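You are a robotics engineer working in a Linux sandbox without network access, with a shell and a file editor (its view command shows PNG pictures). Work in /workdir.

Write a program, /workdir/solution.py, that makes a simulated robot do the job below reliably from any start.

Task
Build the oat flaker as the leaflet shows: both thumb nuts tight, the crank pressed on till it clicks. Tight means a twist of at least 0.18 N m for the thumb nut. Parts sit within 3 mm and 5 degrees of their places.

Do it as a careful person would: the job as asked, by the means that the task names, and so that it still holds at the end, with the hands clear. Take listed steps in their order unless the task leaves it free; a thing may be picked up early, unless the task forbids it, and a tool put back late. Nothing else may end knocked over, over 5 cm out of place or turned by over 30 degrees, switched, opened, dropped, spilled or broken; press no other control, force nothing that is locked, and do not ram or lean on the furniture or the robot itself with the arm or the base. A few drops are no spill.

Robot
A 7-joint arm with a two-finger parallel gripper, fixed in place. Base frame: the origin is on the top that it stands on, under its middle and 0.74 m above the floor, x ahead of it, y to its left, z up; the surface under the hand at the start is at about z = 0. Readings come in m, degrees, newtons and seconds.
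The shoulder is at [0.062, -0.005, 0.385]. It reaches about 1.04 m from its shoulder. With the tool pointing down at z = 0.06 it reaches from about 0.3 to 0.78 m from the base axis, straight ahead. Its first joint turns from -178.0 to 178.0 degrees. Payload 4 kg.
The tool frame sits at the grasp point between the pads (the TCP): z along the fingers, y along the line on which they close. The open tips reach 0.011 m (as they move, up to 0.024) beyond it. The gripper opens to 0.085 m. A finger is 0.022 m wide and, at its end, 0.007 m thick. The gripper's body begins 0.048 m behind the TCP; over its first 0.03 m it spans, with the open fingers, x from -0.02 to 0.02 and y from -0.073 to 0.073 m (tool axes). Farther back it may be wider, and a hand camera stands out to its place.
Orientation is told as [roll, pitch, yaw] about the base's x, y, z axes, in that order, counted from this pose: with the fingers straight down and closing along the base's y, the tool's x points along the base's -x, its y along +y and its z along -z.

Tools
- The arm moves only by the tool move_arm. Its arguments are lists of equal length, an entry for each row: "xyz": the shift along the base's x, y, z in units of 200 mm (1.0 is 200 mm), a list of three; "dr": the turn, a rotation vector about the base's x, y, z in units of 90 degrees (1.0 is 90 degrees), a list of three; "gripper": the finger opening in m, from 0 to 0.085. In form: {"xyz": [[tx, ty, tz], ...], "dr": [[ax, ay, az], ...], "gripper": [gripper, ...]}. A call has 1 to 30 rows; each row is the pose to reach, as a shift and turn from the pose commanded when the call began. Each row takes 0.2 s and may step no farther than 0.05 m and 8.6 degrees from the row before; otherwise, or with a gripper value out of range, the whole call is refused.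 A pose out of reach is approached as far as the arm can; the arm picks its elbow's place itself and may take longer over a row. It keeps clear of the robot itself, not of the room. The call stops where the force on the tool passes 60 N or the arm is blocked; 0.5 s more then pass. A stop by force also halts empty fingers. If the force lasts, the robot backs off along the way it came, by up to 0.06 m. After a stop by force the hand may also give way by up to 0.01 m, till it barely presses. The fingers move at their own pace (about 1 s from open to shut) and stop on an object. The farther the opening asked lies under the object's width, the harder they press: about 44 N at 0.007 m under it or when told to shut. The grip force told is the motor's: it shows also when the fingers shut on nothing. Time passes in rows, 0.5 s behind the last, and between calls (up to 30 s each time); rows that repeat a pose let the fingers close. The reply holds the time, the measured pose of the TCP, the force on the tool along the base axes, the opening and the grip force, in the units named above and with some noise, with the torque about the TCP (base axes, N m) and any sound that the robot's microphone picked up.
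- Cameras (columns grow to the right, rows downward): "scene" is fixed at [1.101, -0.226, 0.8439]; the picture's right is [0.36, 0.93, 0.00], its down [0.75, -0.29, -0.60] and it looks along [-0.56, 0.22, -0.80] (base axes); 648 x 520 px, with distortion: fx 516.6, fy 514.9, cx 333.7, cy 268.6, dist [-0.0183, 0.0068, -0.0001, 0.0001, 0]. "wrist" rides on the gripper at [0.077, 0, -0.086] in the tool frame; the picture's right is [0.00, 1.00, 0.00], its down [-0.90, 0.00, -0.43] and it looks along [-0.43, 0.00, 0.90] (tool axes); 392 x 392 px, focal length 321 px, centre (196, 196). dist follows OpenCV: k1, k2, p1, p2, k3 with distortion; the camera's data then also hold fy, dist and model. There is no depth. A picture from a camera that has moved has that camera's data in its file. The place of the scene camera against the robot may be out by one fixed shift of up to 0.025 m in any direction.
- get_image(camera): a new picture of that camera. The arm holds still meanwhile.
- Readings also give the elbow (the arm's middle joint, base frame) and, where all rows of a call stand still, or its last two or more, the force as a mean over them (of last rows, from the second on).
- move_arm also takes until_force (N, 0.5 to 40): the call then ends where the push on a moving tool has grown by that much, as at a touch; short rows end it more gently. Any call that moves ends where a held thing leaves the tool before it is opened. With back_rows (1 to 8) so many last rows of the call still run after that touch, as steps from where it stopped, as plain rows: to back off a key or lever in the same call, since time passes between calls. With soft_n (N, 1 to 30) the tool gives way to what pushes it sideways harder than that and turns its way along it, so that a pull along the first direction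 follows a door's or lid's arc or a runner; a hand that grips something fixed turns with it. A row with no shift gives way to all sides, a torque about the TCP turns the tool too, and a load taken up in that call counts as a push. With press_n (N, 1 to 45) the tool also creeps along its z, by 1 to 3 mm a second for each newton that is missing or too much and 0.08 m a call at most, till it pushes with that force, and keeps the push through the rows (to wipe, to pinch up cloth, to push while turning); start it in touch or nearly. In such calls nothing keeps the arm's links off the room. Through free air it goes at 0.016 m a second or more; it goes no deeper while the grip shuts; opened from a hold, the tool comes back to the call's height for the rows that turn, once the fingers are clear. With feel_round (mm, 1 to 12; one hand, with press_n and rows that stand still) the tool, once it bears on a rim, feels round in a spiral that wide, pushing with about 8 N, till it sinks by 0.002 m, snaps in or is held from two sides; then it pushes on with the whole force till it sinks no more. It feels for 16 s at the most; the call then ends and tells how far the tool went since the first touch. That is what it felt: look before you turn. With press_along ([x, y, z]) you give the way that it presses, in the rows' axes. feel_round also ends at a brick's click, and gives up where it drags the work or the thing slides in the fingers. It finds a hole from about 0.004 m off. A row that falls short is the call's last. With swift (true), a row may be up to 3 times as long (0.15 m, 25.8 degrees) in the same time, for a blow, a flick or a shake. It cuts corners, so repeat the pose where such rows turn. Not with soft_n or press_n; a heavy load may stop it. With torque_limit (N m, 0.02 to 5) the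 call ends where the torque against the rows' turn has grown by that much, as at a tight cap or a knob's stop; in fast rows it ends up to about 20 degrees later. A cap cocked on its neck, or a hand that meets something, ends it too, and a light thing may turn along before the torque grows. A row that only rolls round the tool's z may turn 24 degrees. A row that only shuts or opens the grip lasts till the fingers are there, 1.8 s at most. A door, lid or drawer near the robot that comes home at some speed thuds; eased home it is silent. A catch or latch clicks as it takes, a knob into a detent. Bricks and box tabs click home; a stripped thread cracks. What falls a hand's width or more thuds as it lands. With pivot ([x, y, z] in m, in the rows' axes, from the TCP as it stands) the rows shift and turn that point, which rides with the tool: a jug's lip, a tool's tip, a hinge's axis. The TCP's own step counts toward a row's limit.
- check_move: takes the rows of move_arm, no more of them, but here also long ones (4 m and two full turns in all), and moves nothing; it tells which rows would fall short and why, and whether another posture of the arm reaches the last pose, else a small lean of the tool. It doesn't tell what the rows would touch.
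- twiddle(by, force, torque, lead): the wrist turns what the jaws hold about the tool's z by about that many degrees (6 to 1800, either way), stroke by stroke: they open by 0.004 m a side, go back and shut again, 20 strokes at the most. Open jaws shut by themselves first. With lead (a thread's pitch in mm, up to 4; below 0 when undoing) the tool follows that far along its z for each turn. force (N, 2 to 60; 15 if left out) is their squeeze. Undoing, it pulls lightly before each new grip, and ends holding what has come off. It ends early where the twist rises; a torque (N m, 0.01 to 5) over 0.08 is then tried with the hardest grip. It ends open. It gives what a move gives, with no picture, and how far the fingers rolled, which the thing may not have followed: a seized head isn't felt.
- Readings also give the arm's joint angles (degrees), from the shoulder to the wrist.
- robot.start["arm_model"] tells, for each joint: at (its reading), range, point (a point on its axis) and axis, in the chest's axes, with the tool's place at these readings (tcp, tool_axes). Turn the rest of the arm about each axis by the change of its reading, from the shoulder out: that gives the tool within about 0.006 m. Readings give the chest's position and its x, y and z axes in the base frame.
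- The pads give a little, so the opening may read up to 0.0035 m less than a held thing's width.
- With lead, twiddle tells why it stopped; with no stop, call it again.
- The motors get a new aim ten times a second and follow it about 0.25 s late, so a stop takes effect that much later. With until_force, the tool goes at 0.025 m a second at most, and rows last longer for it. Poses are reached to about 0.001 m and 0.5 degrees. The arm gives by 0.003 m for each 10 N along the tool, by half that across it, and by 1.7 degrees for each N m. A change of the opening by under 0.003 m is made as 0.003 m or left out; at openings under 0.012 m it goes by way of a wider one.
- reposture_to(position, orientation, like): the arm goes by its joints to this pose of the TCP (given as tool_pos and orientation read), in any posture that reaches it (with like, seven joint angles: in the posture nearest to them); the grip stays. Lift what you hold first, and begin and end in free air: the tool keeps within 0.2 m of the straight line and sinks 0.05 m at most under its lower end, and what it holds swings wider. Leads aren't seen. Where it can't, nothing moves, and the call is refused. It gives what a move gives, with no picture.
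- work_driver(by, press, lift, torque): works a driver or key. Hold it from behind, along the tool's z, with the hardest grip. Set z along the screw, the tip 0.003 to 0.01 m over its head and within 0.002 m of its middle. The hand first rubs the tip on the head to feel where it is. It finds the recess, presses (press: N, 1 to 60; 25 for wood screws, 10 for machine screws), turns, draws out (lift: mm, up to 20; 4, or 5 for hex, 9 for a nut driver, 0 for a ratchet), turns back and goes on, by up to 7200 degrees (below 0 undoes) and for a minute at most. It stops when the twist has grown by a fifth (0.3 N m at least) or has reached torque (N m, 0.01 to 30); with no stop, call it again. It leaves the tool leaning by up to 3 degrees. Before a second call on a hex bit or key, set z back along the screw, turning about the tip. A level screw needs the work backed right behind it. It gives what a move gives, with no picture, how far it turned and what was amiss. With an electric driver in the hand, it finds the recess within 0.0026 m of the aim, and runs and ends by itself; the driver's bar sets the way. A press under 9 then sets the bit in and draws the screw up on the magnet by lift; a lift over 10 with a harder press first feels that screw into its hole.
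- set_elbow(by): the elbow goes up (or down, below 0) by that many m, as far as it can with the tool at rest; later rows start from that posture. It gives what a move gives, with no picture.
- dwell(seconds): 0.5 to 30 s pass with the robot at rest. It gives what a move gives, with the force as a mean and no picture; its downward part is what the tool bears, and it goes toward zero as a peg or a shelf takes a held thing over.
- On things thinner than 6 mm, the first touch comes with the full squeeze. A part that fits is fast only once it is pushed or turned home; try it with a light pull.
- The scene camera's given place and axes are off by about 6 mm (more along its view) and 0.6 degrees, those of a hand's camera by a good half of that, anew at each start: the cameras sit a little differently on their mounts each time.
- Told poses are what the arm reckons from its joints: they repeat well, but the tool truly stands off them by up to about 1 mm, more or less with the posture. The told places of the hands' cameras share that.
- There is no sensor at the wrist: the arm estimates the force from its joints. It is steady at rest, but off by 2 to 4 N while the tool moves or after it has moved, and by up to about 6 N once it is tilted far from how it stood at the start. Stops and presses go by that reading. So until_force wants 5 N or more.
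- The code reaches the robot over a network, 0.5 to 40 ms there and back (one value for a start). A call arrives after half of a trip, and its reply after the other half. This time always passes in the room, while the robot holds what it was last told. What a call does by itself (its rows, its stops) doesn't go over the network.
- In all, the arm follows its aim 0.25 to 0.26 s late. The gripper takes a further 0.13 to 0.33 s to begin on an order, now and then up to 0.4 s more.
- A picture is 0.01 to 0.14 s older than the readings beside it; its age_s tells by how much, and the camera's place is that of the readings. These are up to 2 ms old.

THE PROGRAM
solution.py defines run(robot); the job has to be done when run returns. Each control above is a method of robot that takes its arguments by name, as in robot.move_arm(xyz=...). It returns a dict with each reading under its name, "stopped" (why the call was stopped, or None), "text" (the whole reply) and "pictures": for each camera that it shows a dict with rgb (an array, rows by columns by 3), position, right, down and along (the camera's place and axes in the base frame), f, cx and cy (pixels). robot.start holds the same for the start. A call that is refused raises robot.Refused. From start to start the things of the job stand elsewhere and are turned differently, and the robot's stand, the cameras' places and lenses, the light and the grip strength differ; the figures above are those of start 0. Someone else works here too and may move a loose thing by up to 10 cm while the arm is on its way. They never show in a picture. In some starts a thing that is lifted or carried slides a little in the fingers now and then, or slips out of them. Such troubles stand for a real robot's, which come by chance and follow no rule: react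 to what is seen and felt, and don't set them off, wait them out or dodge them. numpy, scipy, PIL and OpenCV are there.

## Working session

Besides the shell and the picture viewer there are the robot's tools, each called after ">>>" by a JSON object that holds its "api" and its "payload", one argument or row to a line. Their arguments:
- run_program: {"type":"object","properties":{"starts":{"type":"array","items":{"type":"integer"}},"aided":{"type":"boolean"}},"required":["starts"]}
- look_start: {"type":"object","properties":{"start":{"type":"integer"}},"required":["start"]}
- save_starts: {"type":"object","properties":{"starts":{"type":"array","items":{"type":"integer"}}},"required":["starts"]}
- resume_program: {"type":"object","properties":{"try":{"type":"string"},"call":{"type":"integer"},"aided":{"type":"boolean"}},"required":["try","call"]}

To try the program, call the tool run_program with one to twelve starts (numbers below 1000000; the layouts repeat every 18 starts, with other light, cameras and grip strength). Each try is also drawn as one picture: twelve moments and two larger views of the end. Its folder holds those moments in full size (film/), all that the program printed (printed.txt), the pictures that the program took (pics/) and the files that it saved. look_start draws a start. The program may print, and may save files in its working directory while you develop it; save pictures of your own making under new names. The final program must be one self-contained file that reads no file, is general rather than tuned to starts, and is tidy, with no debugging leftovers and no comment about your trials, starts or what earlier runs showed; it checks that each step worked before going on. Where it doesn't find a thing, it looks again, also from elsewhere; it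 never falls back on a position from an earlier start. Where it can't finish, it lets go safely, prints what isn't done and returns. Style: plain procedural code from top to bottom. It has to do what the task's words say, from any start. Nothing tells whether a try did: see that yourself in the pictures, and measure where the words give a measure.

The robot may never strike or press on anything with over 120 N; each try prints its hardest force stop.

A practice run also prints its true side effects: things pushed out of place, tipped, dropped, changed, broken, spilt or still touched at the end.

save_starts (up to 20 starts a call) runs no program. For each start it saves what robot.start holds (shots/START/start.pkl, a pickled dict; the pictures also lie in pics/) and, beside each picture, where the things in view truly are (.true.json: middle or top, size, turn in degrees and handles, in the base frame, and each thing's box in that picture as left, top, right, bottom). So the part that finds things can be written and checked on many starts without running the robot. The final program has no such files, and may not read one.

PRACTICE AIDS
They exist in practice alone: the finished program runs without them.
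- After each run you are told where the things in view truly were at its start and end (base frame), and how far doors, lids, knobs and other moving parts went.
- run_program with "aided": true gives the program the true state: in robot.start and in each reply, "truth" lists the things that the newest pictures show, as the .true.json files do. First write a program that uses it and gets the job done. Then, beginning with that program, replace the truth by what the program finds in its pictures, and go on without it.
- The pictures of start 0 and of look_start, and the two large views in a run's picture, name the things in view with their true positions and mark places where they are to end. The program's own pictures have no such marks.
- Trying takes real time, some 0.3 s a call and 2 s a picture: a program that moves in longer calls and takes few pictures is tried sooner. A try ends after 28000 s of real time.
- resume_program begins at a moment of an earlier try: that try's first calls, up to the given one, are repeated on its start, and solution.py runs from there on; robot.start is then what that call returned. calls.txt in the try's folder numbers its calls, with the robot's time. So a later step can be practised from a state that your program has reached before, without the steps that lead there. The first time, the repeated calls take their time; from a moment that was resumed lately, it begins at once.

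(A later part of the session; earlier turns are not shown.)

```bash
cd /workdir && cat src/30_arm.py src/20_parts.py
```

```text
# ---------------------------------------------------------------- the arm

STATE = {}
TOOL_DOWN = np.diag([-1.0, 1.0, -1.0])
JOINT_MARGIN = np.radians([8, 6, 8, 3, 8, 6, 14])


def forward(q):
    """Tool poses, joint points and joint axes for rows of joint angles."""
    arm = STATE["arm"]
    R, t = np.tile(np.eye(3), (len(q), 1, 1)), np.zeros((len(q), 3))
    points, axes = [], []
    for j in range(7):
        points.append(R @ arm["point"][j] + t)
        axes.append(R @ arm["axis"][j])
        R = R @ Rotation.from_rotvec((q[:, j] - arm["at"][j])[:, None] * arm["axis"][j]).as_matrix()
        t = points[-1] - R @ arm["point"][j]
    T = np.tile(np.eye(4), (len(q), 1, 1))
    T[:, :3, :3], T[:, :3, 3] = R @ arm["tool"][:3, :3], R @ arm["tool"][:3, 3] + t
    return T, np.stack(points, 1), np.stack(axes, 1)


def rough_postures(tools):
    """Joint angles, with the elbow up, that come close to the tool poses."""
    home, points, _ = (a[0] for a in forward(np.zeros((1, 7))))
    upper, fore = points[3, 2] - points[1, 2], points[5, 2] - points[3, 2]
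    wrist = tools[:, :3, 3] - (home[2, 3] - points[5, 2]) * tools[:, :3, 2] - points[1] * (1, 0, 1)
    out = np.hypot(wrist[:, 0], wrist[:, 1])
    bend = np.arccos(np.clip(((wrist ** 2).sum(1) - upper ** 2 - fore ** 2) / (2 * upper * fore), -0.99, 0.995))
    q = np.zeros((len(tools), 7))
    q[:, 0], q[:, 3] = np.arctan2(wrist[:, 1], wrist[:, 0]), bend
    q[:, 1] = np.arctan2(out, wrist[:, 2]) - np.arctan2(fore * np.sin(bend), upper + fore * np.cos(bend))
    forearm = Rotation.from_euler("ZY", np.c_[q[:, 0], q[:, 1] + bend]).as_matrix()
    M = forearm.transpose(0, 2, 1) @ tools[:, :3, :3] @ home[:3, :3].T
    ahead, aside = M[:, 0, 2], M[:, 1, 2]
    side = np.where(ahead < -0.25 * np.abs(aside), -1, 1)
    q[:, 4] = -np.where(np.abs(aside) < 0.2, np.arctan(ahead * aside / (ahead ** 2 + 0.05)),
                        np.arctan2(side * aside, side * ahead))
    q[:, 5] = np.arctan2(ahead * np.cos(q[:, 4]) - aside * np.sin(q[:, 4]), M[:, 2, 2])
    rest = Rotation.from_euler("ZY", np.c_[-q[:, 4], q[:, 5]]).as_matrix().transpose(0, 2, 1) @ M
    q[:, 6] = -np.arctan2(rest[:, 1, 0], rest[:, 0, 0])
    return q


def within_range(q):
    """Which postures keep well off the joints' limits, with the elbow up and bent."""
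    low, high = STATE["arm"]["range"].T
    return ((q > low + JOINT_MARGIN) & (q < high - JOINT_MARGIN)).all(1) & (np.abs(q[:, 2]) < 0.7) & (q[:, 3] > 0.28)


def postures(tools, like=None):
    """Joint angles for tool poses, near to given ones if any, and whether each lies well within the arm's range."""
    tools = np.reshape(tools, (-1, 4, 4))
    q = rough_postures(tools) if like is None else np.tile(like, (len(tools), 1))
    for _ in range(5 if like is None else 8):
        T, points, axes = forward(q)
        error = np.c_[tools[:, :3, 3] - T[:, :3, 3],
                      0.3 * Rotation.from_matrix(tools[:, :3, :3] @ T[:, :3, :3].transpose(0, 2, 1)).as_rotvec()]
        J = np.concatenate([np.cross(axes, T[:, None, :3, 3] - points), 0.3 * axes], 2)
        step = (J @ np.linalg.solve(J.transpose(0, 2, 1) @ J + 1e-5 * np.eye(6), error[..., None]))[..., 0]
        q += step / np.maximum(1, np.abs(step).max(1, keepdims=True) / 0.3)
    return q, (np.linalg.norm(error, axis=1) < 1.5 * MM) & within_range(q)


def up_high(T):
    """A tool pose, raised if need be to where the hand is above everything on the table."""
    return shifted(T, Z * max(0, 0.34 - T[2, 3]))


def connect(robot):
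    start, arm = robot.start, robot.start["arm_model"]
    chest = pose(start["chest position"], np.array(start["chest axes"]).T)
    STATE.clear()
    STATE["arm"] = {"at": np.radians(arm["at"]), "range": np.radians(arm["range"]),
                    "point": apply(chest, arm["point"]), "axis": unit(np.array(arm["axis"]) @ chest[:3, :3].T),
                    "tool": chest @ pose(arm["tcp"], Rotation.from_matrix(np.array(arm["tool_axes"]).T).as_matrix())}
    STATE.update(robot=robot, opening=0.085, held=None, seated={}, lost={}, failed=[], clicked=False, stops=0)
    STATE["frame lifts"] = STATE["stops at survey"] = 0
    note(start)
    STATE["parked"] = up_high(tool())
    MODELS["frame"] = BARE_FRAME
    WORLD.clear()
    put("table", "table", pose())
    put("stand", "stand", pose())


def tool():
    reply = STATE["reply"]
    turned = Rotation.from_euler("xyz", reply["orientation"], degrees=True).as_matrix()
    return pose(reply["tool_pos"], turned @ TOOL_DOWN)


def joints():
    return np.radians(STATE["reply"]["joint angles"])


def width():
    return STATE["reply"]["width"]


def force():
    return np.array(STATE["reply"].get("mean force", STATE["reply"]["contact_force"]))


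def note(reply, told=None):
    """Keeps a reply, and the pose from which the next rows count; False if the call was stopped."""
    STATE["reply"] = reply
    STATE["clicked"] |= any(word in str(reply.get("heard")) for word in ("snap", "click"))
    if "left the tool" in str(reply.get("stopped")) and STATE["held"]:
        print(f"The {STATE['held']['kind']} has slipped out of the fingers.")
    if any(words in str(reply.get("text")) for words in ("was blocked", "leant on", "passed its limit")):
        print("The arm has met something in its way.")
        STATE["stops"] += 1
    followed = told is not None and not reply.get("stopped")
    if followed:
        off, turned = gap(told, tool())
        followed = off < 1.2 * MM + 0.3 * MM * max(0, np.linalg.norm(force()) - 3) and turned < 1
    STATE["aim"] = told if followed else tool()
    return not reply.get("stopped")


def move(goal, opening=None, step=0.03, rest=0, **options):
    """Moves the tool along a straight line; False if the move was stopped or fell short."""
    if opening is not None:
        STATE["opening"] = float(np.clip(opening, 0, 0.085))
    while True:
        start = STATE["aim"]
        way = difference(goal, start)
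        count = max(1, int(np.ceil(max(np.linalg.norm(way[3:]) / step, np.degrees(np.linalg.norm(way[:3])) / 7))))
        shares = np.arange(1, min(count, 30 - rest) + 1) / count
        rows = np.r_[shares, [shares[-1]] * rest][:, None] * way
        reply = STATE["robot"].move_arm(xyz=(rows[:, 3:] / 0.2).tolist(), dr=(np.degrees(rows[:, :3]) / 90).tolist(),
                                        gripper=[STATE["opening"]] * len(rows), **options)
        end = nudged(start, rows[-1])
        if not note(reply, None if "press_n" in options else end) or gap(end, tool())[0] > 0.015:
            return False
        if shares[-1] == 1:
            return True


def fingers(opening):
    return move(STATE["aim"], opening)


def settle(goal):
    """Moves through free air, and corrects once if the reading stays off the goal."""
    if not move(goal):
        return False
    off, turned = gap(goal, tool())
    if off < 0.6 * MM and turned < 0.35:
        return True
    STATE["aim"] = tool()
    return move(goal)


def carried(tools, opening, detail="coarse"):
    """Points on the hand, and on what it holds, at each of the tool poses."""
    points = hand_shape(opening)[detail]
    if STATE["held"]:
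        points = np.vstack([points, apply(STATE["held"]["grip"], MODELS[STATE["held"]["kind"]]["skin"])])
    tools = np.reshape(tools, (-1, 4, 4))
    return points @ tools[:, :3, :3].transpose(0, 2, 1) + tools[:, None, :3, 3]


def links_clear(q):
    """Whether the forearm and the wrist keep off the things on the table."""
    points = forward(np.atleast_2d(q))[1]
    bones = np.linspace(points[:, 3], points[:, 5], 7)
    return clearance(bones, ("stand",), 0.07) > 0.06 and clearance(points[:, 5], (), 0.07) > 0.06


def line(a, b, step=0.012):
    way = difference(b, a)
    count = int(np.ceil(max(np.linalg.norm(way[3:]), 0.15 * np.linalg.norm(way[:3])) / step)) + 1
    return np.array([nudged(a, s * way) for s in np.linspace(0, 1, max(count, 2))])


def line_reachable(tools, q):
    """Whether the arm can follow the tool poses from a posture at the first of them."""
    q, ok = postures(tools, q)
    return ok.all() and links_clear(q)


def knots_between(q, q_goal, pieces):
    """Postures that lead from one to another in so many pieces, bent so that the tool keeps to its straight line."""
    knots = np.linspace(q, q_goal, pieces + 1)
    wanted = np.linspace(*forward(knots[[0, -1]])[0][:, :3, 3], pieces + 1)
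    for _ in range(5 * (pieces > 1)):
        T, points, axes = forward(knots)
        J = np.cross(axes, T[:, None, :3, 3] - points)[:, [0, 1, 3]]
        step = J @ np.linalg.solve(J.transpose(0, 2, 1) @ J + 2e-3 * np.eye(3), (wanted - T[:, :3, 3])[..., None])
        knots[:, [0, 1, 3]] += step[..., 0]
    return knots


def leg(start, q, goal, q_goal, opening):
    """A free way between two poses and their postures, straight or by the joints, as steps. None if there is none."""
    margin = min(0.014, min(clearance(carried(T, opening), limit=0.016) for T in (start, goal)) - 1.5 * MM)
    if np.abs(q_goal - q).max() < 0.7 and np.abs(q_goal - postures(goal, q)[0]).max() < 0.25:
        tools = line(start, goal)
        if line_reachable(tools, q) and clearance(carried(tools, opening), limit=0.015) > margin:
            return [{"goal": goal, "q": q_goal, "straight": True}]
    for pieces in (1, 2, 3, 5):
        knots = knots_between(q, q_goal, pieces)
        path = np.concatenate([np.linspace(a, b, int(np.abs(b - a).max() / 0.04) + 3)
                               for a, b in zip(knots, knots[1:])])
        tools = forward(path)[0]
        swing = np.linalg.norm(tools[:, None, :3, 3] - np.linspace(start, goal, 40)[:, :3, 3], axis=2).min(1).max()
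        if swing > (0.045 if STATE["held"] else 0.09) or np.abs(np.diff(knots, axis=0)).max() > 2.4:
            continue
        if (within_range(knots[1:-1]).all() and links_clear(path)
                and clearance(carried(tools, opening), limit=0.02) > max(margin, 0.012)):
            goals = [*forward(knots)[0][1:-1], goal]
            return [{"goal": T, "q": knot, "straight": False} for T, knot in zip(goals, knots[1:])]
        break
    return None


def route(goal, opening):
    """Steps that lead to the goal, over the things between if need be. None if there is no way."""
    q_goal, ok = postures(goal)
    ends = (tool(), joints()), (goal, q_goal[0])
    detours = [(rise, back) for rise in (0, 0.03, 0.06, 0.1, 0.15, 0.2, 0.27) for back in (0, 0.06)]

    @functools.cache
    def beside(end, rise, back):
        """A pose off the start (0) or the goal (1), its posture, and the steps from or to that end."""
        T, q = ends[end]
        if not rise + back:
            return T, q, []
        off = shifted(T, rise * Z - back * T[:3, 2])
        for like in (q, None):
            (q_off,), (fits,) = postures(off, like)
            steps = fits and leg(*((off, q_off, T, q) if end else (T, q, off, q_off)), opening)
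            if steps:
                return off, q_off, steps
        return None

    def cost(pair):
        summit = max(T[2, 3] + rise - back * T[2, 2] for (T, _), (rise, back) in zip(ends, pair))
        return summit + 0.3 * np.sum(pair) + 0.02 * np.count_nonzero(np.sum(pair, 1)) + 0.1 * np.sum(pair, 0)[1]

    pairs = sorted(itertools.product(detours, repeat=2), key=cost)
    for arch, (first, last) in itertools.product((0, 0.12, 0.25), pairs) if ok[0] else ():
        if not (beside(0, *first) and beside(1, *last)):
            continue
        (here, q, steps), (there, q_there, closing) = beside(0, *first), beside(1, *last)
        if arch:
            halfway = knots_between(q, q_there, 2)[1]
            top = shifted(forward(halfway[None])[0][0], arch * Z)
            (q_top,), (fits,) = postures(top, halfway)
            upward = fits and leg(here, q, top, q_top, opening)
            if not upward:
                continue
            here, q, steps = top, q_top, steps + upward
        across = leg(here, q, there, q_there, opening)
        if across:
            return steps + across + closing
    return None


def swing_to(goal, q, halvings=3):
    """Goes to a pose by the joints; in shorter pieces of the same way if the arm won't take it in one."""
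    robot = STATE["robot"]
    angles = Rotation.from_matrix(goal[:3, :3] @ TOOL_DOWN).as_euler("xyz", degrees=True)
    try:
        return note(robot.reposture_to(position=goal[:3, 3].tolist(), orientation=angles.tolist(),
                                       like=np.degrees(q).tolist()))
    except robot.Refused:
        if not halvings:
            return move(goal)
    halfway = (joints() + q) / 2
    return swing_to(forward(halfway[None])[0][0], halfway, halvings - 1) and swing_to(goal, q, halvings - 1)


def travel(goal, opening=None):
    """Takes the hand through free air to a pose; False if there is no way or it was stopped."""
    if opening is not None and abs(opening - STATE["opening"]) > MM:
        if clearance(carried(tool(), opening)) < 4 * MM:
            move(tool() @ pose(-0.04 * Z))
        fingers(opening)
    for _ in range(3):
        steps = route(goal, width())
        if steps is None:
            return False
        for step in steps:
            went = move(step["goal"]) if step["straight"] else swing_to(step["goal"], step["q"])
            if STATE["reply"].get("stopped"):
                STATE["stops"] += 1
                return False
            if not went or step is not steps[-1] and np.abs(joints() - step["q"]).max() > 0.3:
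                break
        if gap(goal, tool())[0] < 4 * MM and gap(goal, tool())[1] < 2:
            return True
    return False


# ---------------------------------------------------------------- the parts (mm)

ORIGIN = np.zeros(3)
BOARD_TOP = 14 * MM


def holes(axis, height, places):
    """The rims, on both faces, of upright holes at (place along the axis, radius)."""
    return [(circle(axis * at + Z * z, Z, r), Z * side) for at, r in places for z, side in ((0, -1), (height, 1))]


def frame_model():
    solids = [box((-70, 70), (-60, 60), (0, 15.3), "black"), box((-31.2, 31.2), (38.2, 50), (15.3, 60.4), "wood")]
    for side in (-1, 1):
        solids.append(box(sorted((side * 31.2, side * 52.8)), (-49.8, 49.8), (15.3, 71.2), "wood"))
        for y, radius, top in ((-36, 2.9, 101.8), (0, 3.9, 124), (36, 2.9, 101.8)):
            foot = np.array([side * 42, y, 0])
            solids += [cone(foot, Z, (71.2, top - 1), radius, "steel", 16),
                       cone(foot, Z, (top - 1, top), (radius, radius - 1), "steel", 16)]
    return model(solids, spacing=3 * MM)


def scoop_model():
    xs, ys = (-29, 29), (-42.8, 42.8)
    return model([solid(rounded(xs, ys, 0, 4), rounded(xs, ys, 36, 4), "green"),
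                  cone(Z * 20, -Y, (42.8, 52), 3.8, "wood"), cone(Z * 20, -Y, (52, 59.7), 7.9, "wood")],
                 [(rounded((-26.6, 26.6), (-40.4, 40.4), 36, 2), Z)])


def bearing_model():
    blocks = [box((-8, 8), ys, (12.5, 21), "white") for ys in ((-48, -20), (-11, 11), (20, 48))]
    return model([box((-8, 8), (-48, 48), (0, 12.5), "white")] + blocks,
                 holes(Y, 21, ((-36, 3.5), (0, 4.5), (36, 3.5))))


def roller_model(colour, end):
    return model([cone(ORIGIN, X, (-32, 32), 15, colour), cone(ORIGIN, X, (-51.7, -32), 3.9, "steel", 16),
                  cone(ORIGIN, X, (32, end), 3.9, "steel", 16)])


def lathe_model(colour, sections, rims=()):
    return model([cone(ORIGIN, Z, span, radii, colour, 36) for span, radii in sections],
                 [(circle(Z * z, Z, r, 36), Z * side) for z, r, side in rims])


MODELS = {
    "frame": frame_model(),
    "scoop": scoop_model(),
    "bearing": bearing_model(),
    "idle roller": roller_model("steel", 51.7),
    "drive roller": roller_model("brass", 77.5),
    "keeper": model([box((-8, 8), (-48, 48), (0, 12), "black")], holes(Y, 12, ((-36, 3.5), (0, 4.5), (36, 3.5)))),
    "bridge": model([box((-56, 56), (-24, 24), (0, 8), "wood")], holes(X, 8, ((-42, 4.6), (0, 15.7), (42, 4.6)))),
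    "nut": lathe_model("brass", (((0, 4), 8), ((4, 13.8), 12.7)), ((0, 4.6, -1), (13.8, 4.6, 1))),
    "hopper": lathe_model("green", (((0, 7), 14.7), ((7, 21), 20.5), ((21, 42.5), (20.5, 29)), ((42.5, 66), 29)),
                          ((66, 25.9, 1),)),
    "lid": lathe_model("wood", (((0, 6), (23.5, 25)), ((6, 11), 29.3), ((11, 19), 8.1), ((19, 29.6), 10.8),
                                ((29.6, 31), (10.8, 9.4)))),
    "crank": model([cone(ORIGIN, X, (0, 22.2), 10, "steel"), box((16.7, 20.7), (-5.9, 5.9), (-52, 0), "steel")]
                   + [cone(-Z * 50, X, span, radii, "red") for span, radii in
                      (((20.7, 22.6), (7.8, 9.65)), ((22.6, 50.8), 9.65), ((50.8, 52.7), (9.65, 7.8)))],
                   [(circle(ORIGIN, X, 4.4), -X)]),
    "board": model([solid(*[rounded((-430, 430), (-120, 120), z, 20) for z in (0, 14)], "board")], spacing=10 * MM),
    "leaflet": model([solid(*[[(x, 0, 0), (x, 134, 265), (x, 140, 265), (x, 193, 0)] for x in (-210, 210)], "white")],
                     spacing=10 * MM),
    "table": model([box((-2000, 2000), (-2000, 2000), (-300, 0))], spacing=1),
    "stand": model([box((-115, 115), (-135, 220), (0, 103)), cone(X * 60, Z, (103, 440), 55, sides=12),
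                    cone(np.array([-75, 160, 0]), Z, (103, 900), 50, sides=12)], spacing=1),
    "rest": model([box((-45, 45), (-18, 18), (0, 8))], spacing=1),
    "cradle": model([box((-12, 12), (-18, 18), (0, 4))], spacing=1),
    "room": model([box(sorted((side * near, side * 1500)), (-700, 700), (0, high))
                   for side in (-1, 1) for near, high in ((565, 125), (800, 500))], spacing=1),
    "unknown": model([box((-520, 520), (-420, 420), (0, 275))], spacing=1),
}
ROUND = ("nut", "hopper", "lid")
KINDS = {name: name.rstrip(" 12") for name in (
    "frame", "scoop", "hopper", "crank", "drive roller", "bridge", "lid", "nut 1", "nut 2", "keeper 1", "keeper 2",
    "bearing 1", "bearing 2", "idle roller")}

FLOOR = ("table", "board")
WORLD = {}


def put(name, kind, T):
    WORLD[name] = {"kind": kind, "T": T}


def shape_of(name):
    return MODELS[WORLD[name]["kind"]]


def middle_of(name):
    return apply(WORLD[name]["T"], shape_of(name)["middle"])


def off_board(point):
    """How far a point lies beyond the board's edge, seen from above (below zero: within it)."""
    return (np.abs(apply(inverse(WORLD["board"]["T"]), point)[:2]) - (0.43, 0.12)).max()


def surface(solids, spacing):
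    """Points spread over the faces of solids."""
    def between(a, b):
        count = int(np.ceil(np.linalg.norm(b - a, axis=-1).max() / spacing)) + 1
        return np.linspace(a, b, count)

    points = []
    for s in solids:
        a, b = np.split(s["corners"], 2)
        for i in range(len(a)):
            j = (i + 1) % len(a)
            edge = between(np.array([a[i], b[i]]), np.array([a[j], b[j]]))
            points.append(between(edge[:, 0], edge[:, 1]).reshape(-1, 3))
            points += [between(edge[:, k], ring.mean(0) + 0 * edge[:, k]).reshape(-1, 3)
                       for k, ring in enumerate((a, b))]
    points = np.vstack(points)
    _, first = np.unique(np.round(points / spacing), axis=0, return_index=True)
    return np.vstack([points[first]] + [s["corners"] for s in solids if len(s["corners"]) <= 16])


def clearance(points, skip=(), limit=0.03):
    """The least distance of the points from the known things, up to the limit."""
    points = points.reshape(-1, 3)
    low, high = points.min(0) - limit, points.max(0) + limit
    least = limit
    for name, thing in WORLD.items():
        if name in skip:
            continue
        shape = MODELS[thing["kind"]]
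        corners = apply(thing["T"], shape["corners"])
        a, b = corners.min(0), corners.max(0)
        if (a > high).any() or (b < low).any():
            continue
        near = points[((points > a - least) & (points < b + least)).all(1)]
        if len(near):
            least = min(least, distance(shape, apply(inverse(thing["T"]), near)).min())
        if least < 0:
            break
    return least


# ---------------------------------------------------------------- the hand (mm, tool frame)

HAND_SHAPES = {}


def tip_reach(opening):
    """How far the finger tips stand out beyond the tool's centre."""
    return np.sqrt(0.0571 ** 2 - (opening / 2 - 0.005) ** 2) - 0.0323


def hand_shape(opening):
    """The hand at an opening: its fingers as a model, and fine and coarse points on all of it."""
    key = round(opening / MM)
    if key not in HAND_SHAPES:
        half, tip = key / 2, tip_reach(key * MM) / MM
        pads, links = [], []
        for side in (-1, 1):
            pads += [box((-11, 11), sorted((side * half, side * (half + 7.5))), (tip - 37.5, tip)),
                     box((-8, 8), sorted((side * (half + 7.5), side * (half + 13.5))), (tip - 37.5, tip - 6))]
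            outline = np.float32([(half + 1, tip - 38), (half + 14, tip - 36), (half + 32, tip - 42),
                                  (63 + 0.2 * half, -62 - 0.6 * half), (60, -98), (8, -98)])
            outline = cv2.convexHull(outline)[:, 0].astype(float)
            links.append(solid(*[[(x, side * y, z) for y, z in outline] for x in (-19.5, 19.5)]))
        palm = [(-22, -48), (22, -48), (43, -80), (43, -100), (-43, -100), (-43, -80)]
        links.append(solid(*[[(x, y, z) for y, z in palm] for x in (-19.5, 19.5)]))
        body = [cone(ORIGIN, Z, (-280, -95), 40, sides=16), box((-57, -30), (-15, 15), (-124, -83)),
                box((35, 99), (-16, 16), (-125, -80)), box((35, 81), (-48, 48), (-170, -134))]
        HAND_SHAPES[key] = {
            "model": model(pads + links, spacing=1), "whole": model(pads + links + body, spacing=1),
            "fine": np.vstack([surface(pads, 3 * MM), surface(links, 6 * MM), surface(body, 12 * MM)]),
            "coarse": np.vstack([surface(pads, 9 * MM), surface(links + body, 18 * MM)])}
    return HAND_SHAPES[key]


for part_shape in MODELS.values():
    part_shape["patches"] = patches(part_shape, 150 if part_shape["radius"] < 0.08 else 400)
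    if part_shape["radius"] < 0.15:
        part_shape["skin"] = surface(part_shape["solids"], 5 * MM)
scoop_skin = MODELS["scoop"]["skin"]
MODELS["scoop"]["skin"] = scoop_skin[(np.abs(scoop_skin[:, :2]) > (0.026, 0.04)).any(1) | (scoop_skin[:, 2] < MM)]
BARE_FRAME = MODELS["frame"]
```

```bash
cd /workdir && cat src/70_grips.py; cat build.py ed.py scan.sh
```

```text
# ---------------------------------------------------------------- grips

def cloud(xs, ys, zs):
    """Points a millimetre apart that fill a line or a rectangle."""
    spans = [np.arange(span[0], span[-1] + 0.01) for span in map(np.atleast_1d, (xs, ys, zs))]
    return np.stack(np.meshgrid(*spans), -1).reshape(-1, 3) * MM


def grips_on(kind, closing, approach, across, contact, spots, depths, pitches, offsets=(0,), cost=0.0):
    """Tool poses, in a part's frame, whose pads cover enough of the contact points (lengths in mm).

    The pads close along one axis; their tips go so deep past a spot, from a direction pitched about that axis.
    Where they touch a round part along a line, they must also cover some way to both sides of it."""
    found, shape, tip = [], MODELS[kind], tip_reach(across * MM)
    line_contact = (np.ptp(contact, axis=0) > 0).sum() == 1
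    aside = 2 * MM * line_contact * unit(np.cross(closing, contact[-1] - contact[0]))
    for side, spot, pitch, depth, offset in itertools.product((1, -1), spots, pitches, depths, offsets):
        z = spin(closing, pitch) @ approach
        R = np.c_[np.cross(side * closing, z), side * closing, z]
        G = pose(np.array(spot) * MM + z * (depth * MM - tip) + R[:, 0] * offset * MM, R)
        on_pad = apply(inverse(G), contact + np.array([ORIGIN, aside, -aside])[:, None])
        inside = (np.abs(on_pad[..., 0]) < 10.51 * MM) & (on_pad[..., 2] < tip) & (on_pad[..., 2] > tip - 28 * MM)
        on_pad = on_pad[0, inside.all(0)]
        size = len(on_pad) if line_contact else 0.8 * np.sqrt(len(on_pad))
        if size < 5:
            continue
        centre = on_pad.mean(0)
        if distance(hand_shape((across + 3) * MM)["whole"], apply(inverse(G), shape["skin"])).min() > 0.9 * MM:
            lever = apply(G, centre) - shape["middle"]
            found.append({"G": G, "width": across * MM, "centre": centre, "off middle": np.hypot(*lever[:2]),
                          "cost": cost + 10 / min(size, 14) + 25 * np.linalg.norm(lever) + 30 * abs(centre[0])})
    return found


def grips_of(kind):
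    """All ways to hold a kind of part."""
    if "grips" in MODELS[kind]:
        return MODELS[kind]["grips"]
    around, upper = range(0, 360, 15), range(-60, 61, 15)
    if kind in ("bearing", "keeper"):
        high = 21 if kind == "bearing" else 12
        spots = [(0, y, high / 2) for y in (0, 18, 37)]
        top = cloud((-7, 7), (-47, 47), high / 2)
        top = top[(np.abs(np.abs(top[:, 1]) - 15.5 * MM) > 4.5 * MM) | (kind == "keeper")]
        found = (grips_on(kind, X, -Z, 16, cloud(0, (-47, 47), (0.5, high)), spots, (high / 2 - 3, 0.5, -2), around)
                 + grips_on(kind, Z, X, high, top, spots, (5, 1, -2), around))
    elif kind == "scoop":
        found = grips_on(kind, X, -Z, 58, cloud(0, (-38, 38), (2, 35)), [(0, y, 28) for y in (0, 25, -25)],
                         (12, 4), range(-60, 61, 15))
        for y in (-41.6, 41.6):
            found += grips_on(kind, Y, -Z, 2.4, cloud((-24, 24), y, (16, 35.5)), [(0, y, 30)], (0.5, 8, -2),
                              range(-45, 46, 15), (0, 10, -10))
        for roll in (0, 15, -15, 30, -30):
            found += grips_on(kind, spin(Y, roll) @ X, spin(Y, roll) @ -Z, 15.8, cloud(0, (-59, -53), 20),
                              [(0, -58, 20)], (8,), upper, cost=1)
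    elif kind == "bridge":
        found = grips_on(kind, Y, -Z, 48, cloud((-55, 55), 0, (0.5, 7.5)), [(x, 0, 4) for x in (0, 20, 40)],
                         (5, 2, 0), range(-45, 46, 15))
    elif kind == "nut":
        rim = cloud(0, 0, (4.4, 13.5))
        found = grips_on(kind, X, -Z, 25.4, rim, [(0, 0, 9)], (5, 2.5), range(0, 181, 15), (0, 5, -5))
        for low, pitches in ((1.6, (30, 45, 60)), (12.2, (120, 135, 150))):
            found += grips_on(kind, X, -Z, 25.4, rim, [(0, y, low) for y in (0, 2, -2)], (0,), pitches, (11, -11))
    elif kind == "hopper":
        found = grips_on(kind, X, -Z, 58, cloud(0, 0, (43, 65)), [(0, 0, 54)], (8, 2), range(0, 181, 15))
    elif kind == "lid":
        found = (grips_on(kind, X, -Z, 21.6, cloud(0, 0, (19.5, 30.5)), [(0, 0, 25)], (7, 3),
                          range(0, 61, 15), (0, 4, -4))
                 + grips_on(kind, X, -Z, 58.6, cloud(0, 0, (6, 11)), [(0, 0, 8.5)], (4,), range(0, 181, 15), cost=1))
    elif kind == "crank":
        found = []
        for roll in (0, 15, -15, 165, 180, 195):
            found += grips_on(kind, spin(X, roll) @ Z, spin(X, roll) @ Y, 20, cloud((1, 21), 0, 0),
                              [(4, 0, 0), (1, 0, 0)], (6, 3.5), (-30, -15, -7, 0, 7, 15, 30), (0, 2, -2))
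    else:
        face = cloud(0, (-14, 14), (-14, 14))
        found = (grips_on(kind, X, -Z, 64, face[np.linalg.norm(face, axis=1) < 14 * MM], [(0, 0, 10)], (4.5,), (0,),
                          (0, 3.5, -3.5), cost=0.5)
                 + grips_on(kind, Y, -Z, 30, cloud((-31, 31), 0, 0), [(0, 0, 0)], (7,), range(-45, 46, 15)))
    MODELS[kind]["grips"] = {key: np.array([grip[key] for grip in found]) for key in found[0]}
    return MODELS[kind]["grips"]


def symmetries(kind):
    """The turns that leave a part looking as before."""
    if kind in ROUND:
        return [turn(Z, a) for a in range(0, 360, 15)]
    if "roller" in kind:
        return [turn(X, a) @ turn(Z, b) for a in range(0, 360, 5) for b in (0, 180)[:1 + (kind == "idle roller")]]
    same = [turn(Z, a) for a in (0, 180)[:1 + (kind in ("bearing", "keeper", "bridge"))]]
    if kind in ("keeper", "bridge"):
        same += [pose(2 * MODELS[kind]["middle"]) @ turn(Y, 180) @ T for T in same]
    return same


def hand_clearance(tools, opening, skip=(), extra=(), limit=0.01):
    """The least distance between the hand, at any of the tool poses, and the known and extra things."""
    hand = hand_shape(opening)
    tools = np.reshape(tools, (-1, 4, 4))
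    least = clearance(hand["fine"] @ tools[:, :3, :3].transpose(0, 2, 1) + tools[:, None, :3, 3], skip, limit)
    things = [(thing["kind"], thing["T"]) for name, thing in WORLD.items() if name not in skip] + list(extra)
    for (kind, T), tool_pose in itertools.product(things, tools):
        shape, relative = MODELS[kind], inverse(tool_pose) @ T
        if (least > 0 and "skin" in shape
                and distance(hand["whole"], apply(relative, [shape["middle"]]))[0] < shape["radius"]):
            least = min(least, distance(hand["whole"], apply(relative, shape["skin"])).min())
    return least


# ---------------------------------------------------------------- planning how to get a part to its seat

BACK_OFF = 0.05


def stop_at(kind, T, cost=0.0, seat=None):
    """A pose where a part is taken or left, with the tool's pose and a first cost for each grip there."""
    grips = grips_of(kind)
    tools = (T @ np.array(symmetries(kind)))[:, None] @ grips["G"]
    costs = np.full(tools.shape[:2], cost, float)
    tilt = np.degrees(np.arccos(np.clip(-tools[..., 2, 2], -1, 1)))
    lowest = (tools[..., 2, 3] + tip_reach(grips["width"]) * tools[..., 2, 2] - 0.011 * np.abs(tools[..., 2, 0])
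              - (grips["width"] / 2 + 0.007) * np.abs(tools[..., 2, 1]))
    floor = BOARD_TOP if apply(T, MODELS[kind]["corners"])[:, 2].min() > BOARD_TOP - MM else 0
    costs += (tilt / 40) ** 2 + 1.5 * tools[..., 2, 0].clip(-1, 0) ** 2
    for failed in STATE["failed"]:
        costs += 2.5 * ((np.abs(tools - failed)[..., :3, :] < (0.2, 0.2, 0.2, 0.012)).all((-1, -2)))
    costs[(tilt > 92) | (lowest < floor + MM)] = np.inf
    if seat and kind in ("bearing", "keeper", "bridge"):
        costs += (grips["off middle"] / 0.015) ** 2
    if seat and kind == "nut":
        costs[:, (grips["G"][:, 2, 2] > -0.999) | (np.abs(grips["centre"][:, 0]) > MM)] = np.inf
    open_ = np.isfinite(costs)
    if open_.any():
        q, ok = postures(tools[open_])
        strain = 0.12 * (q[:, 4] ** 2 + q[:, 6] ** 2) + 3 * (np.abs(q[:, 3] - 1.45) - 0.75).clip(0) ** 2
        costs[open_] += np.where(ok, strain + 2 * q[:, 2] ** 2, np.inf)
    return {"T": T, "tools": tools, "costs": costs, "openings": {}, "seat": seat}


def way_in(T, seat):
    """The tool poses that lead to a tool pose: along the fingers, or along a seat's path."""
    if seat is None:
        return [shifted(T, -BACK_OFF * T[:3, 2]), T]
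    return [shifted(T, shift) for shift in seat["path"]] + [T]


def try_out(name, kind, stop, variant, grip):
    """What the tightness of the room costs for one grip at one stop, and how wide to open there."""
    T, across, seat = stop["tools"][variant, grip], grips_of(kind)["width"][grip], stop["seat"]
    if clearance(apply(T, hand_shape(across + 6 * MM)["fine"]), (name,), 2 * MM) < MM:
        return np.inf, None
    ins, outs = way_in(T, seat), way_in(T, None)
    rise = (0.07 if seat else 0.042) * Z
    ways = ins, outs, [T, shifted(T, rise)], [outs[0], shifted(outs[0], rise)]
    paths = [np.concatenate([line(a, b, 0.02) for a, b in zip(way, way[1:])]) for way in ways]
    q, ok = postures(ins[0])
    if not ok[0] or not line_reachable(np.concatenate(paths), q[0]):
        return np.inf, None
    others = [other for other in WORLD if other not in FLOOR]
    if hand_clearance(T, across, others) < 1.2 * MM:
        return np.inf, None
    best = (np.inf, None)
    for play in (3 * MM,) if seat else (7 * MM, 4 * MM):
        opening = min(0.085, max(0.0125, across + 2 * play))
        room = hand_clearance(paths[1], opening, FLOOR + (name,))
        if room < MM or hand_clearance(paths[1], opening, others, [(kind, stop["T"])]) < MM:
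            continue
        if seat:
            room = min(room, hand_clearance(paths[0], across, (name,)))
            load = apply(inverse(T) @ stop["T"], MODELS[kind]["skin"])
            if clearance(np.array([apply(at, load) for at in paths[0]]), (name, "frame")) < 2 * MM:
                continue
        if room >= MM:
            best = min(best, (3.5 * max(0, 1 - room / (7 * MM)) ** 2 + 0.6 * (play == 4 * MM), opening))
            if room > 6 * MM:
                break
    return best


def chosen(kind, stop, variant, grip):
    T = stop["tools"][variant, grip]
    return {"tool": T, "part": T @ inverse(grips_of(kind)["G"][grip]), "opening": stop["openings"][variant, grip],
            "seat": stop["seat"]}


def best_stop(name, stops, grip):
    """The cheapest of the stops at which the hand can leave a part that it holds by a given grip."""
    options = sorted((cost, k, variant) for k, stop in enumerate(stops)
                     for variant, cost in enumerate(stop["costs"][:, grip]))
    for cost, k, variant in options:
        if np.isfinite(cost):
            cost, stops[k]["openings"][variant, grip] = try_out(name, KINDS[name], stops[k], variant, grip)
            if np.isfinite(cost):
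                return chosen(KINDS[name], stops[k], variant, grip)
    return None


def cheapest_plan(name, kind, first, between, seats):
    """The first transfer on the cheapest way from a stop to one of the seats, by any of the stops between."""
    stops = [first] + between + seats
    grip_costs = grips_of(kind)["cost"] + 2.5
    table = np.array([stop["costs"].min(0) for stop in stops])
    for _ in range(1500):
        remaining = np.r_[np.full(1 + len(between), np.inf), np.zeros(len(seats))]
        for _ in range(4):
            onward = table[1:] + remaining[1:, None]
            total = table[:1 + len(between)] + grip_costs + onward.min(0)
            remaining[:1 + len(between)] = total.min(1)
        if not np.isfinite(remaining[0]):
            return None
        steps, here = [], 0
        while here <= len(between) and len(steps) < 8:
            grip = total[here].argmin()
            steps += [(here, grip), (1 + onward[:, grip].argmin(), grip)]
            here = steps[-1][0]
        steps = [(k, stops[k]["costs"][:, grip].argmin(), grip) for k, grip in steps]
        untried = [(k, variant, grip) for k, variant, grip in steps if (variant, grip) not in stops[k]["openings"]]
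        if not untried:
            take, leave = [chosen(kind, stops[k], variant, grip) for k, variant, grip in steps[:2]]
            grips, grip = grips_of(kind), steps[0][2]
            hold = {"index": grip, "grip": inverse(grips["G"][grip]), "width": grips["width"][grip],
                    "centre": grips["centre"][grip]}
            return {"take": take, "leave": leave, "hold": hold, "cost": remaining[0], "transfers": len(steps) // 2}
        for k, variant, grip in untried:
            cost, stops[k]["openings"][variant, grip] = try_out(name, kind, stops[k], variant, grip)
            stops[k]["costs"][variant, grip] += cost
            table[k, grip] = stops[k]["costs"][:, grip].min()
    return None


def free_spots(name):
    """Places on the board with room round them and within easy reach, the best first."""
    spots = apply(WORLD["board"]["T"], np.mgrid[-0.38:0.38:39j, -0.07:0.07:8j, BOARD_TOP:BOARD_TOP:1j].reshape(3, -1).T)
    room = np.array([clearance(spot + np.outer((0.005, 0.06), Z), FLOOR + (name,), 0.11) for spot in spots])
    merit = np.where(room > min(0.04, MODELS[KINDS[name]]["radius"] + 0.012), room, -np.inf)
    merit -= 0.25 * np.abs(np.linalg.norm(spots, axis=1) - 0.52)
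    best = []
    while len(best) < 3 and np.isfinite(merit.max()):
        best.append(spots[merit.argmax()])
        merit[np.linalg.norm(spots - best[-1], axis=1) < 0.07] = -np.inf
    return best


def resting_stops(name, spot):
    """The poses in which a part can be left at a spot, to be taken again by another grip."""
    kind, stops = KINDS[name], []
    shape = MODELS[kind]
    for side in UNDERSIDES[kind]:
        upright_round = kind in ROUND and abs(side[2]) == 1
        for yaw in range(0, 360, 360 if upright_round else 30) if np.abs(side).max() == 1 else ():
            R = spin(Z, yaw) @ aligning(side, -Z)
            T = pose(spot - R @ shape["middle"], R)
            T = shifted(T, Z * (BOARD_TOP - apply(T, shape["corners"])[:, 2].min()))
            if clearance(apply(T, shape["skin"]), FLOOR + (name,)) > 8 * MM:
                stops.append(stop_at(kind, T))
    return stops


def plan_for(name):
    """How to take a part and where to leave it next: in one of the seats, or on the board in another pose."""
    kind, T = KINDS[name], WORLD[name]["T"]
    if kind in ROUND and abs(T[2, 2]) < 0.999:
        T = T @ turn(Z, -np.degrees(np.arctan2(T[2, 0], T[2, 1])))
    first = stop_at(kind, T)
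    goals = [stop_at(kind, seat["T"], seat["cost"], seat) for seat in seats_for(kind)]
    best = cheapest_plan(name, kind, first, [], goals)
    for spot in free_spots(name) if best is None or best["cost"] > 11 else ():
        plan = cheapest_plan(name, kind, first, resting_stops(name, spot), goals)
        if plan and (best is None or plan["cost"] < best["cost"]):
            best = plan
        if plan:
            break
    return best


# ---------------------------------------------------------------- the seats (mm, in the frame's axes)

def join(name, home, T):
    """Makes a seated part one with the frame's model; T is its pose in the frame's axes."""
    STATE["seated"][name] = {"kind": KINDS[name], "home": home, "T": T}
    WORLD.pop(name, None)
    MODELS["frame"] = joined(MODELS["frame"], MODELS[KINDS[name]], T)


def free_homes(kind):
    """Where a kind of part belongs and none of its kind sits yet."""
    places = {"scoop": [(0, -6, 15.5)], "bearing": [(-42, 0, 71.2), (42, 0, 71.2)], "idle roller": [(0, 15.5, 87.3)],
              "drive roller": [(0, -15.5, 87.3)], "keeper": [(-42, 0, 92.2), (42, 0, 92.2)], "bridge": [(0, 0, 104.2)],
              "nut": [(-42, 0, 112.2), (42, 0, 112.2)], "hopper": [(0, 0, 105.2)], "lid": [(0, 0, 165.2)],
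              "crank": [(63, -15.5, 87.3)]}
    taken = [part["home"][:2, 3] / MM for part in STATE["seated"].values() if part["kind"] == kind]
    return [pose(np.array(place) * MM) for place in places[kind]
            if all(np.linalg.norm(at - place[:2]) > 5 for at in taken)]


def seats_for(kind):
    """The free seats of a kind of part: where it is let go, and the shifts that lead there.

    A keeper is taken on down by the spare height, until it sits or the finger tips touch the rollers."""
    frame, seats = WORLD["frame"]["T"], []
    for home in free_homes(kind):
        above = 129 - home[2, 3] / MM
        if kind == "scoop":
            ways = [(pose(), [(0, -out, high), (0, -out, 20), (0, -out, 1.5), (0, 0, 1.5)], cost)
                    for out, high, cost in ((93, 70, 0), (60, 125, 3), (40, 125, 3.5), (20, 125, 4))]
        elif kind == "crank":
            ways = [(pose(out * MM * X) @ turn(X, a), [(34 - out, 0, 0), (22 - out, 0, 0)], out + 2 + abs(a) / 60)
                    for a in range(-90, 91, 15) for out in (-2, 0.5, 3, 6)]
        elif kind == "nut":
            ways = [(pose(8 * MM * Z), [(0, 0, 30), (0, 0, 9)], 0)]
        elif kind in ("hopper", "lid"):
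            ways = [(pose(), [(0, 0, 40), (0, 0, 12)], 0)]
        elif "roller" in kind:
            ways = [(pose(high * MM * Z), [(0, 0, 70), (0, 0, 22)], 0.15 * high) for high in (0, 2.5)]
        else:
            ways = [(pose(high * MM * Z), [(0, 0, above + 20 - high), (0, 0, above - high)], 0.15 * high)
                    for high in ((0, 3, 5.5) if kind == "keeper" else (0,))]
        for change, path, cost in ways:
            seats.append({"home": home, "T": frame @ home @ change, "cost": cost, "shifts": np.array(path) * MM,
                          "path": np.array(path) * MM @ frame[:3, :3].T, "spare": change[2, 3] * (kind == "keeper")})
    return seats
"""python build.py [--stop NAME] [--resume runs/X/ck_..pkl] [--extra file] [--final]"""
import sys,glob,pickle,zlib,base64,re,os
a=sys.argv[1:]; opt=lambda k: a[a.index(k)+1] if k in a else None
s=''.join(open(f).read() for f in sorted(glob.glob('/workdir/src/*.py')))
if '--final' not in a:
    d=open('/workdir/dev_log.py').read()
    if opt('--stop'): d=d.replace('STOP_AFTER = None','STOP_AFTER = %r'%opt('--stop'))
    if opt('--resume'):
        f=glob.glob(opt('--resume'))[0]; n=int(re.search(r'ck_(\d+)',f).group(1))
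        d=d.replace('RESUME = None','RESUME = %r'%base64.b64encode(zlib.compress(pickle.dumps((n,pickle.load(open(f,'rb')))))))
        print('resume',os.path.basename(os.path.dirname(f)),'call',n)
    s+=d
    if opt('--extra'): s+='\n\n'+open(opt('--extra')).read()
compile(s,'solution.py','exec'); open('/workdir/solution.py','w').write(s)
def sub(p,a,b,n=1):
    s=open(p).read(); assert s.count(a)>=1,(p,a[:60]); open(p,'w').write(s.replace(a,b) if n==0 else s.replace(a,b,n))
def between(p,a,b,new):
    s=open(p).read(); i=s.index(a); j=s.index(b,i) if b else len(s); open(p,'w').write(s[:i]+new+s[j:])
def notes(t): open('NOTES.md','a').write(t+'\n')
for r in runs/$1_*; do echo "== ${r:5} $(tail -1 $r/printed.txt | cut -c1-150) | leant $(grep -c 'leant\|blocked' $r/log.txt) slips $(grep -c 'left the tool' $r/log.txt) takeFalse $(grep -c 'take .* False' $r/log.txt) seatFalse $(grep -c 'check_seat .* False' $r/log.txt) locFalse $(grep -c 'locate .* False' $r/log.txt) drags $(grep -c 'drag ' $r/log.txt) maxtries $(awk '/INSTALL /{n=0} /  plan /{n++; if(n>m){m=n; w=$4 $5}} END{print m,w}' $r/log.txt)"; done
```

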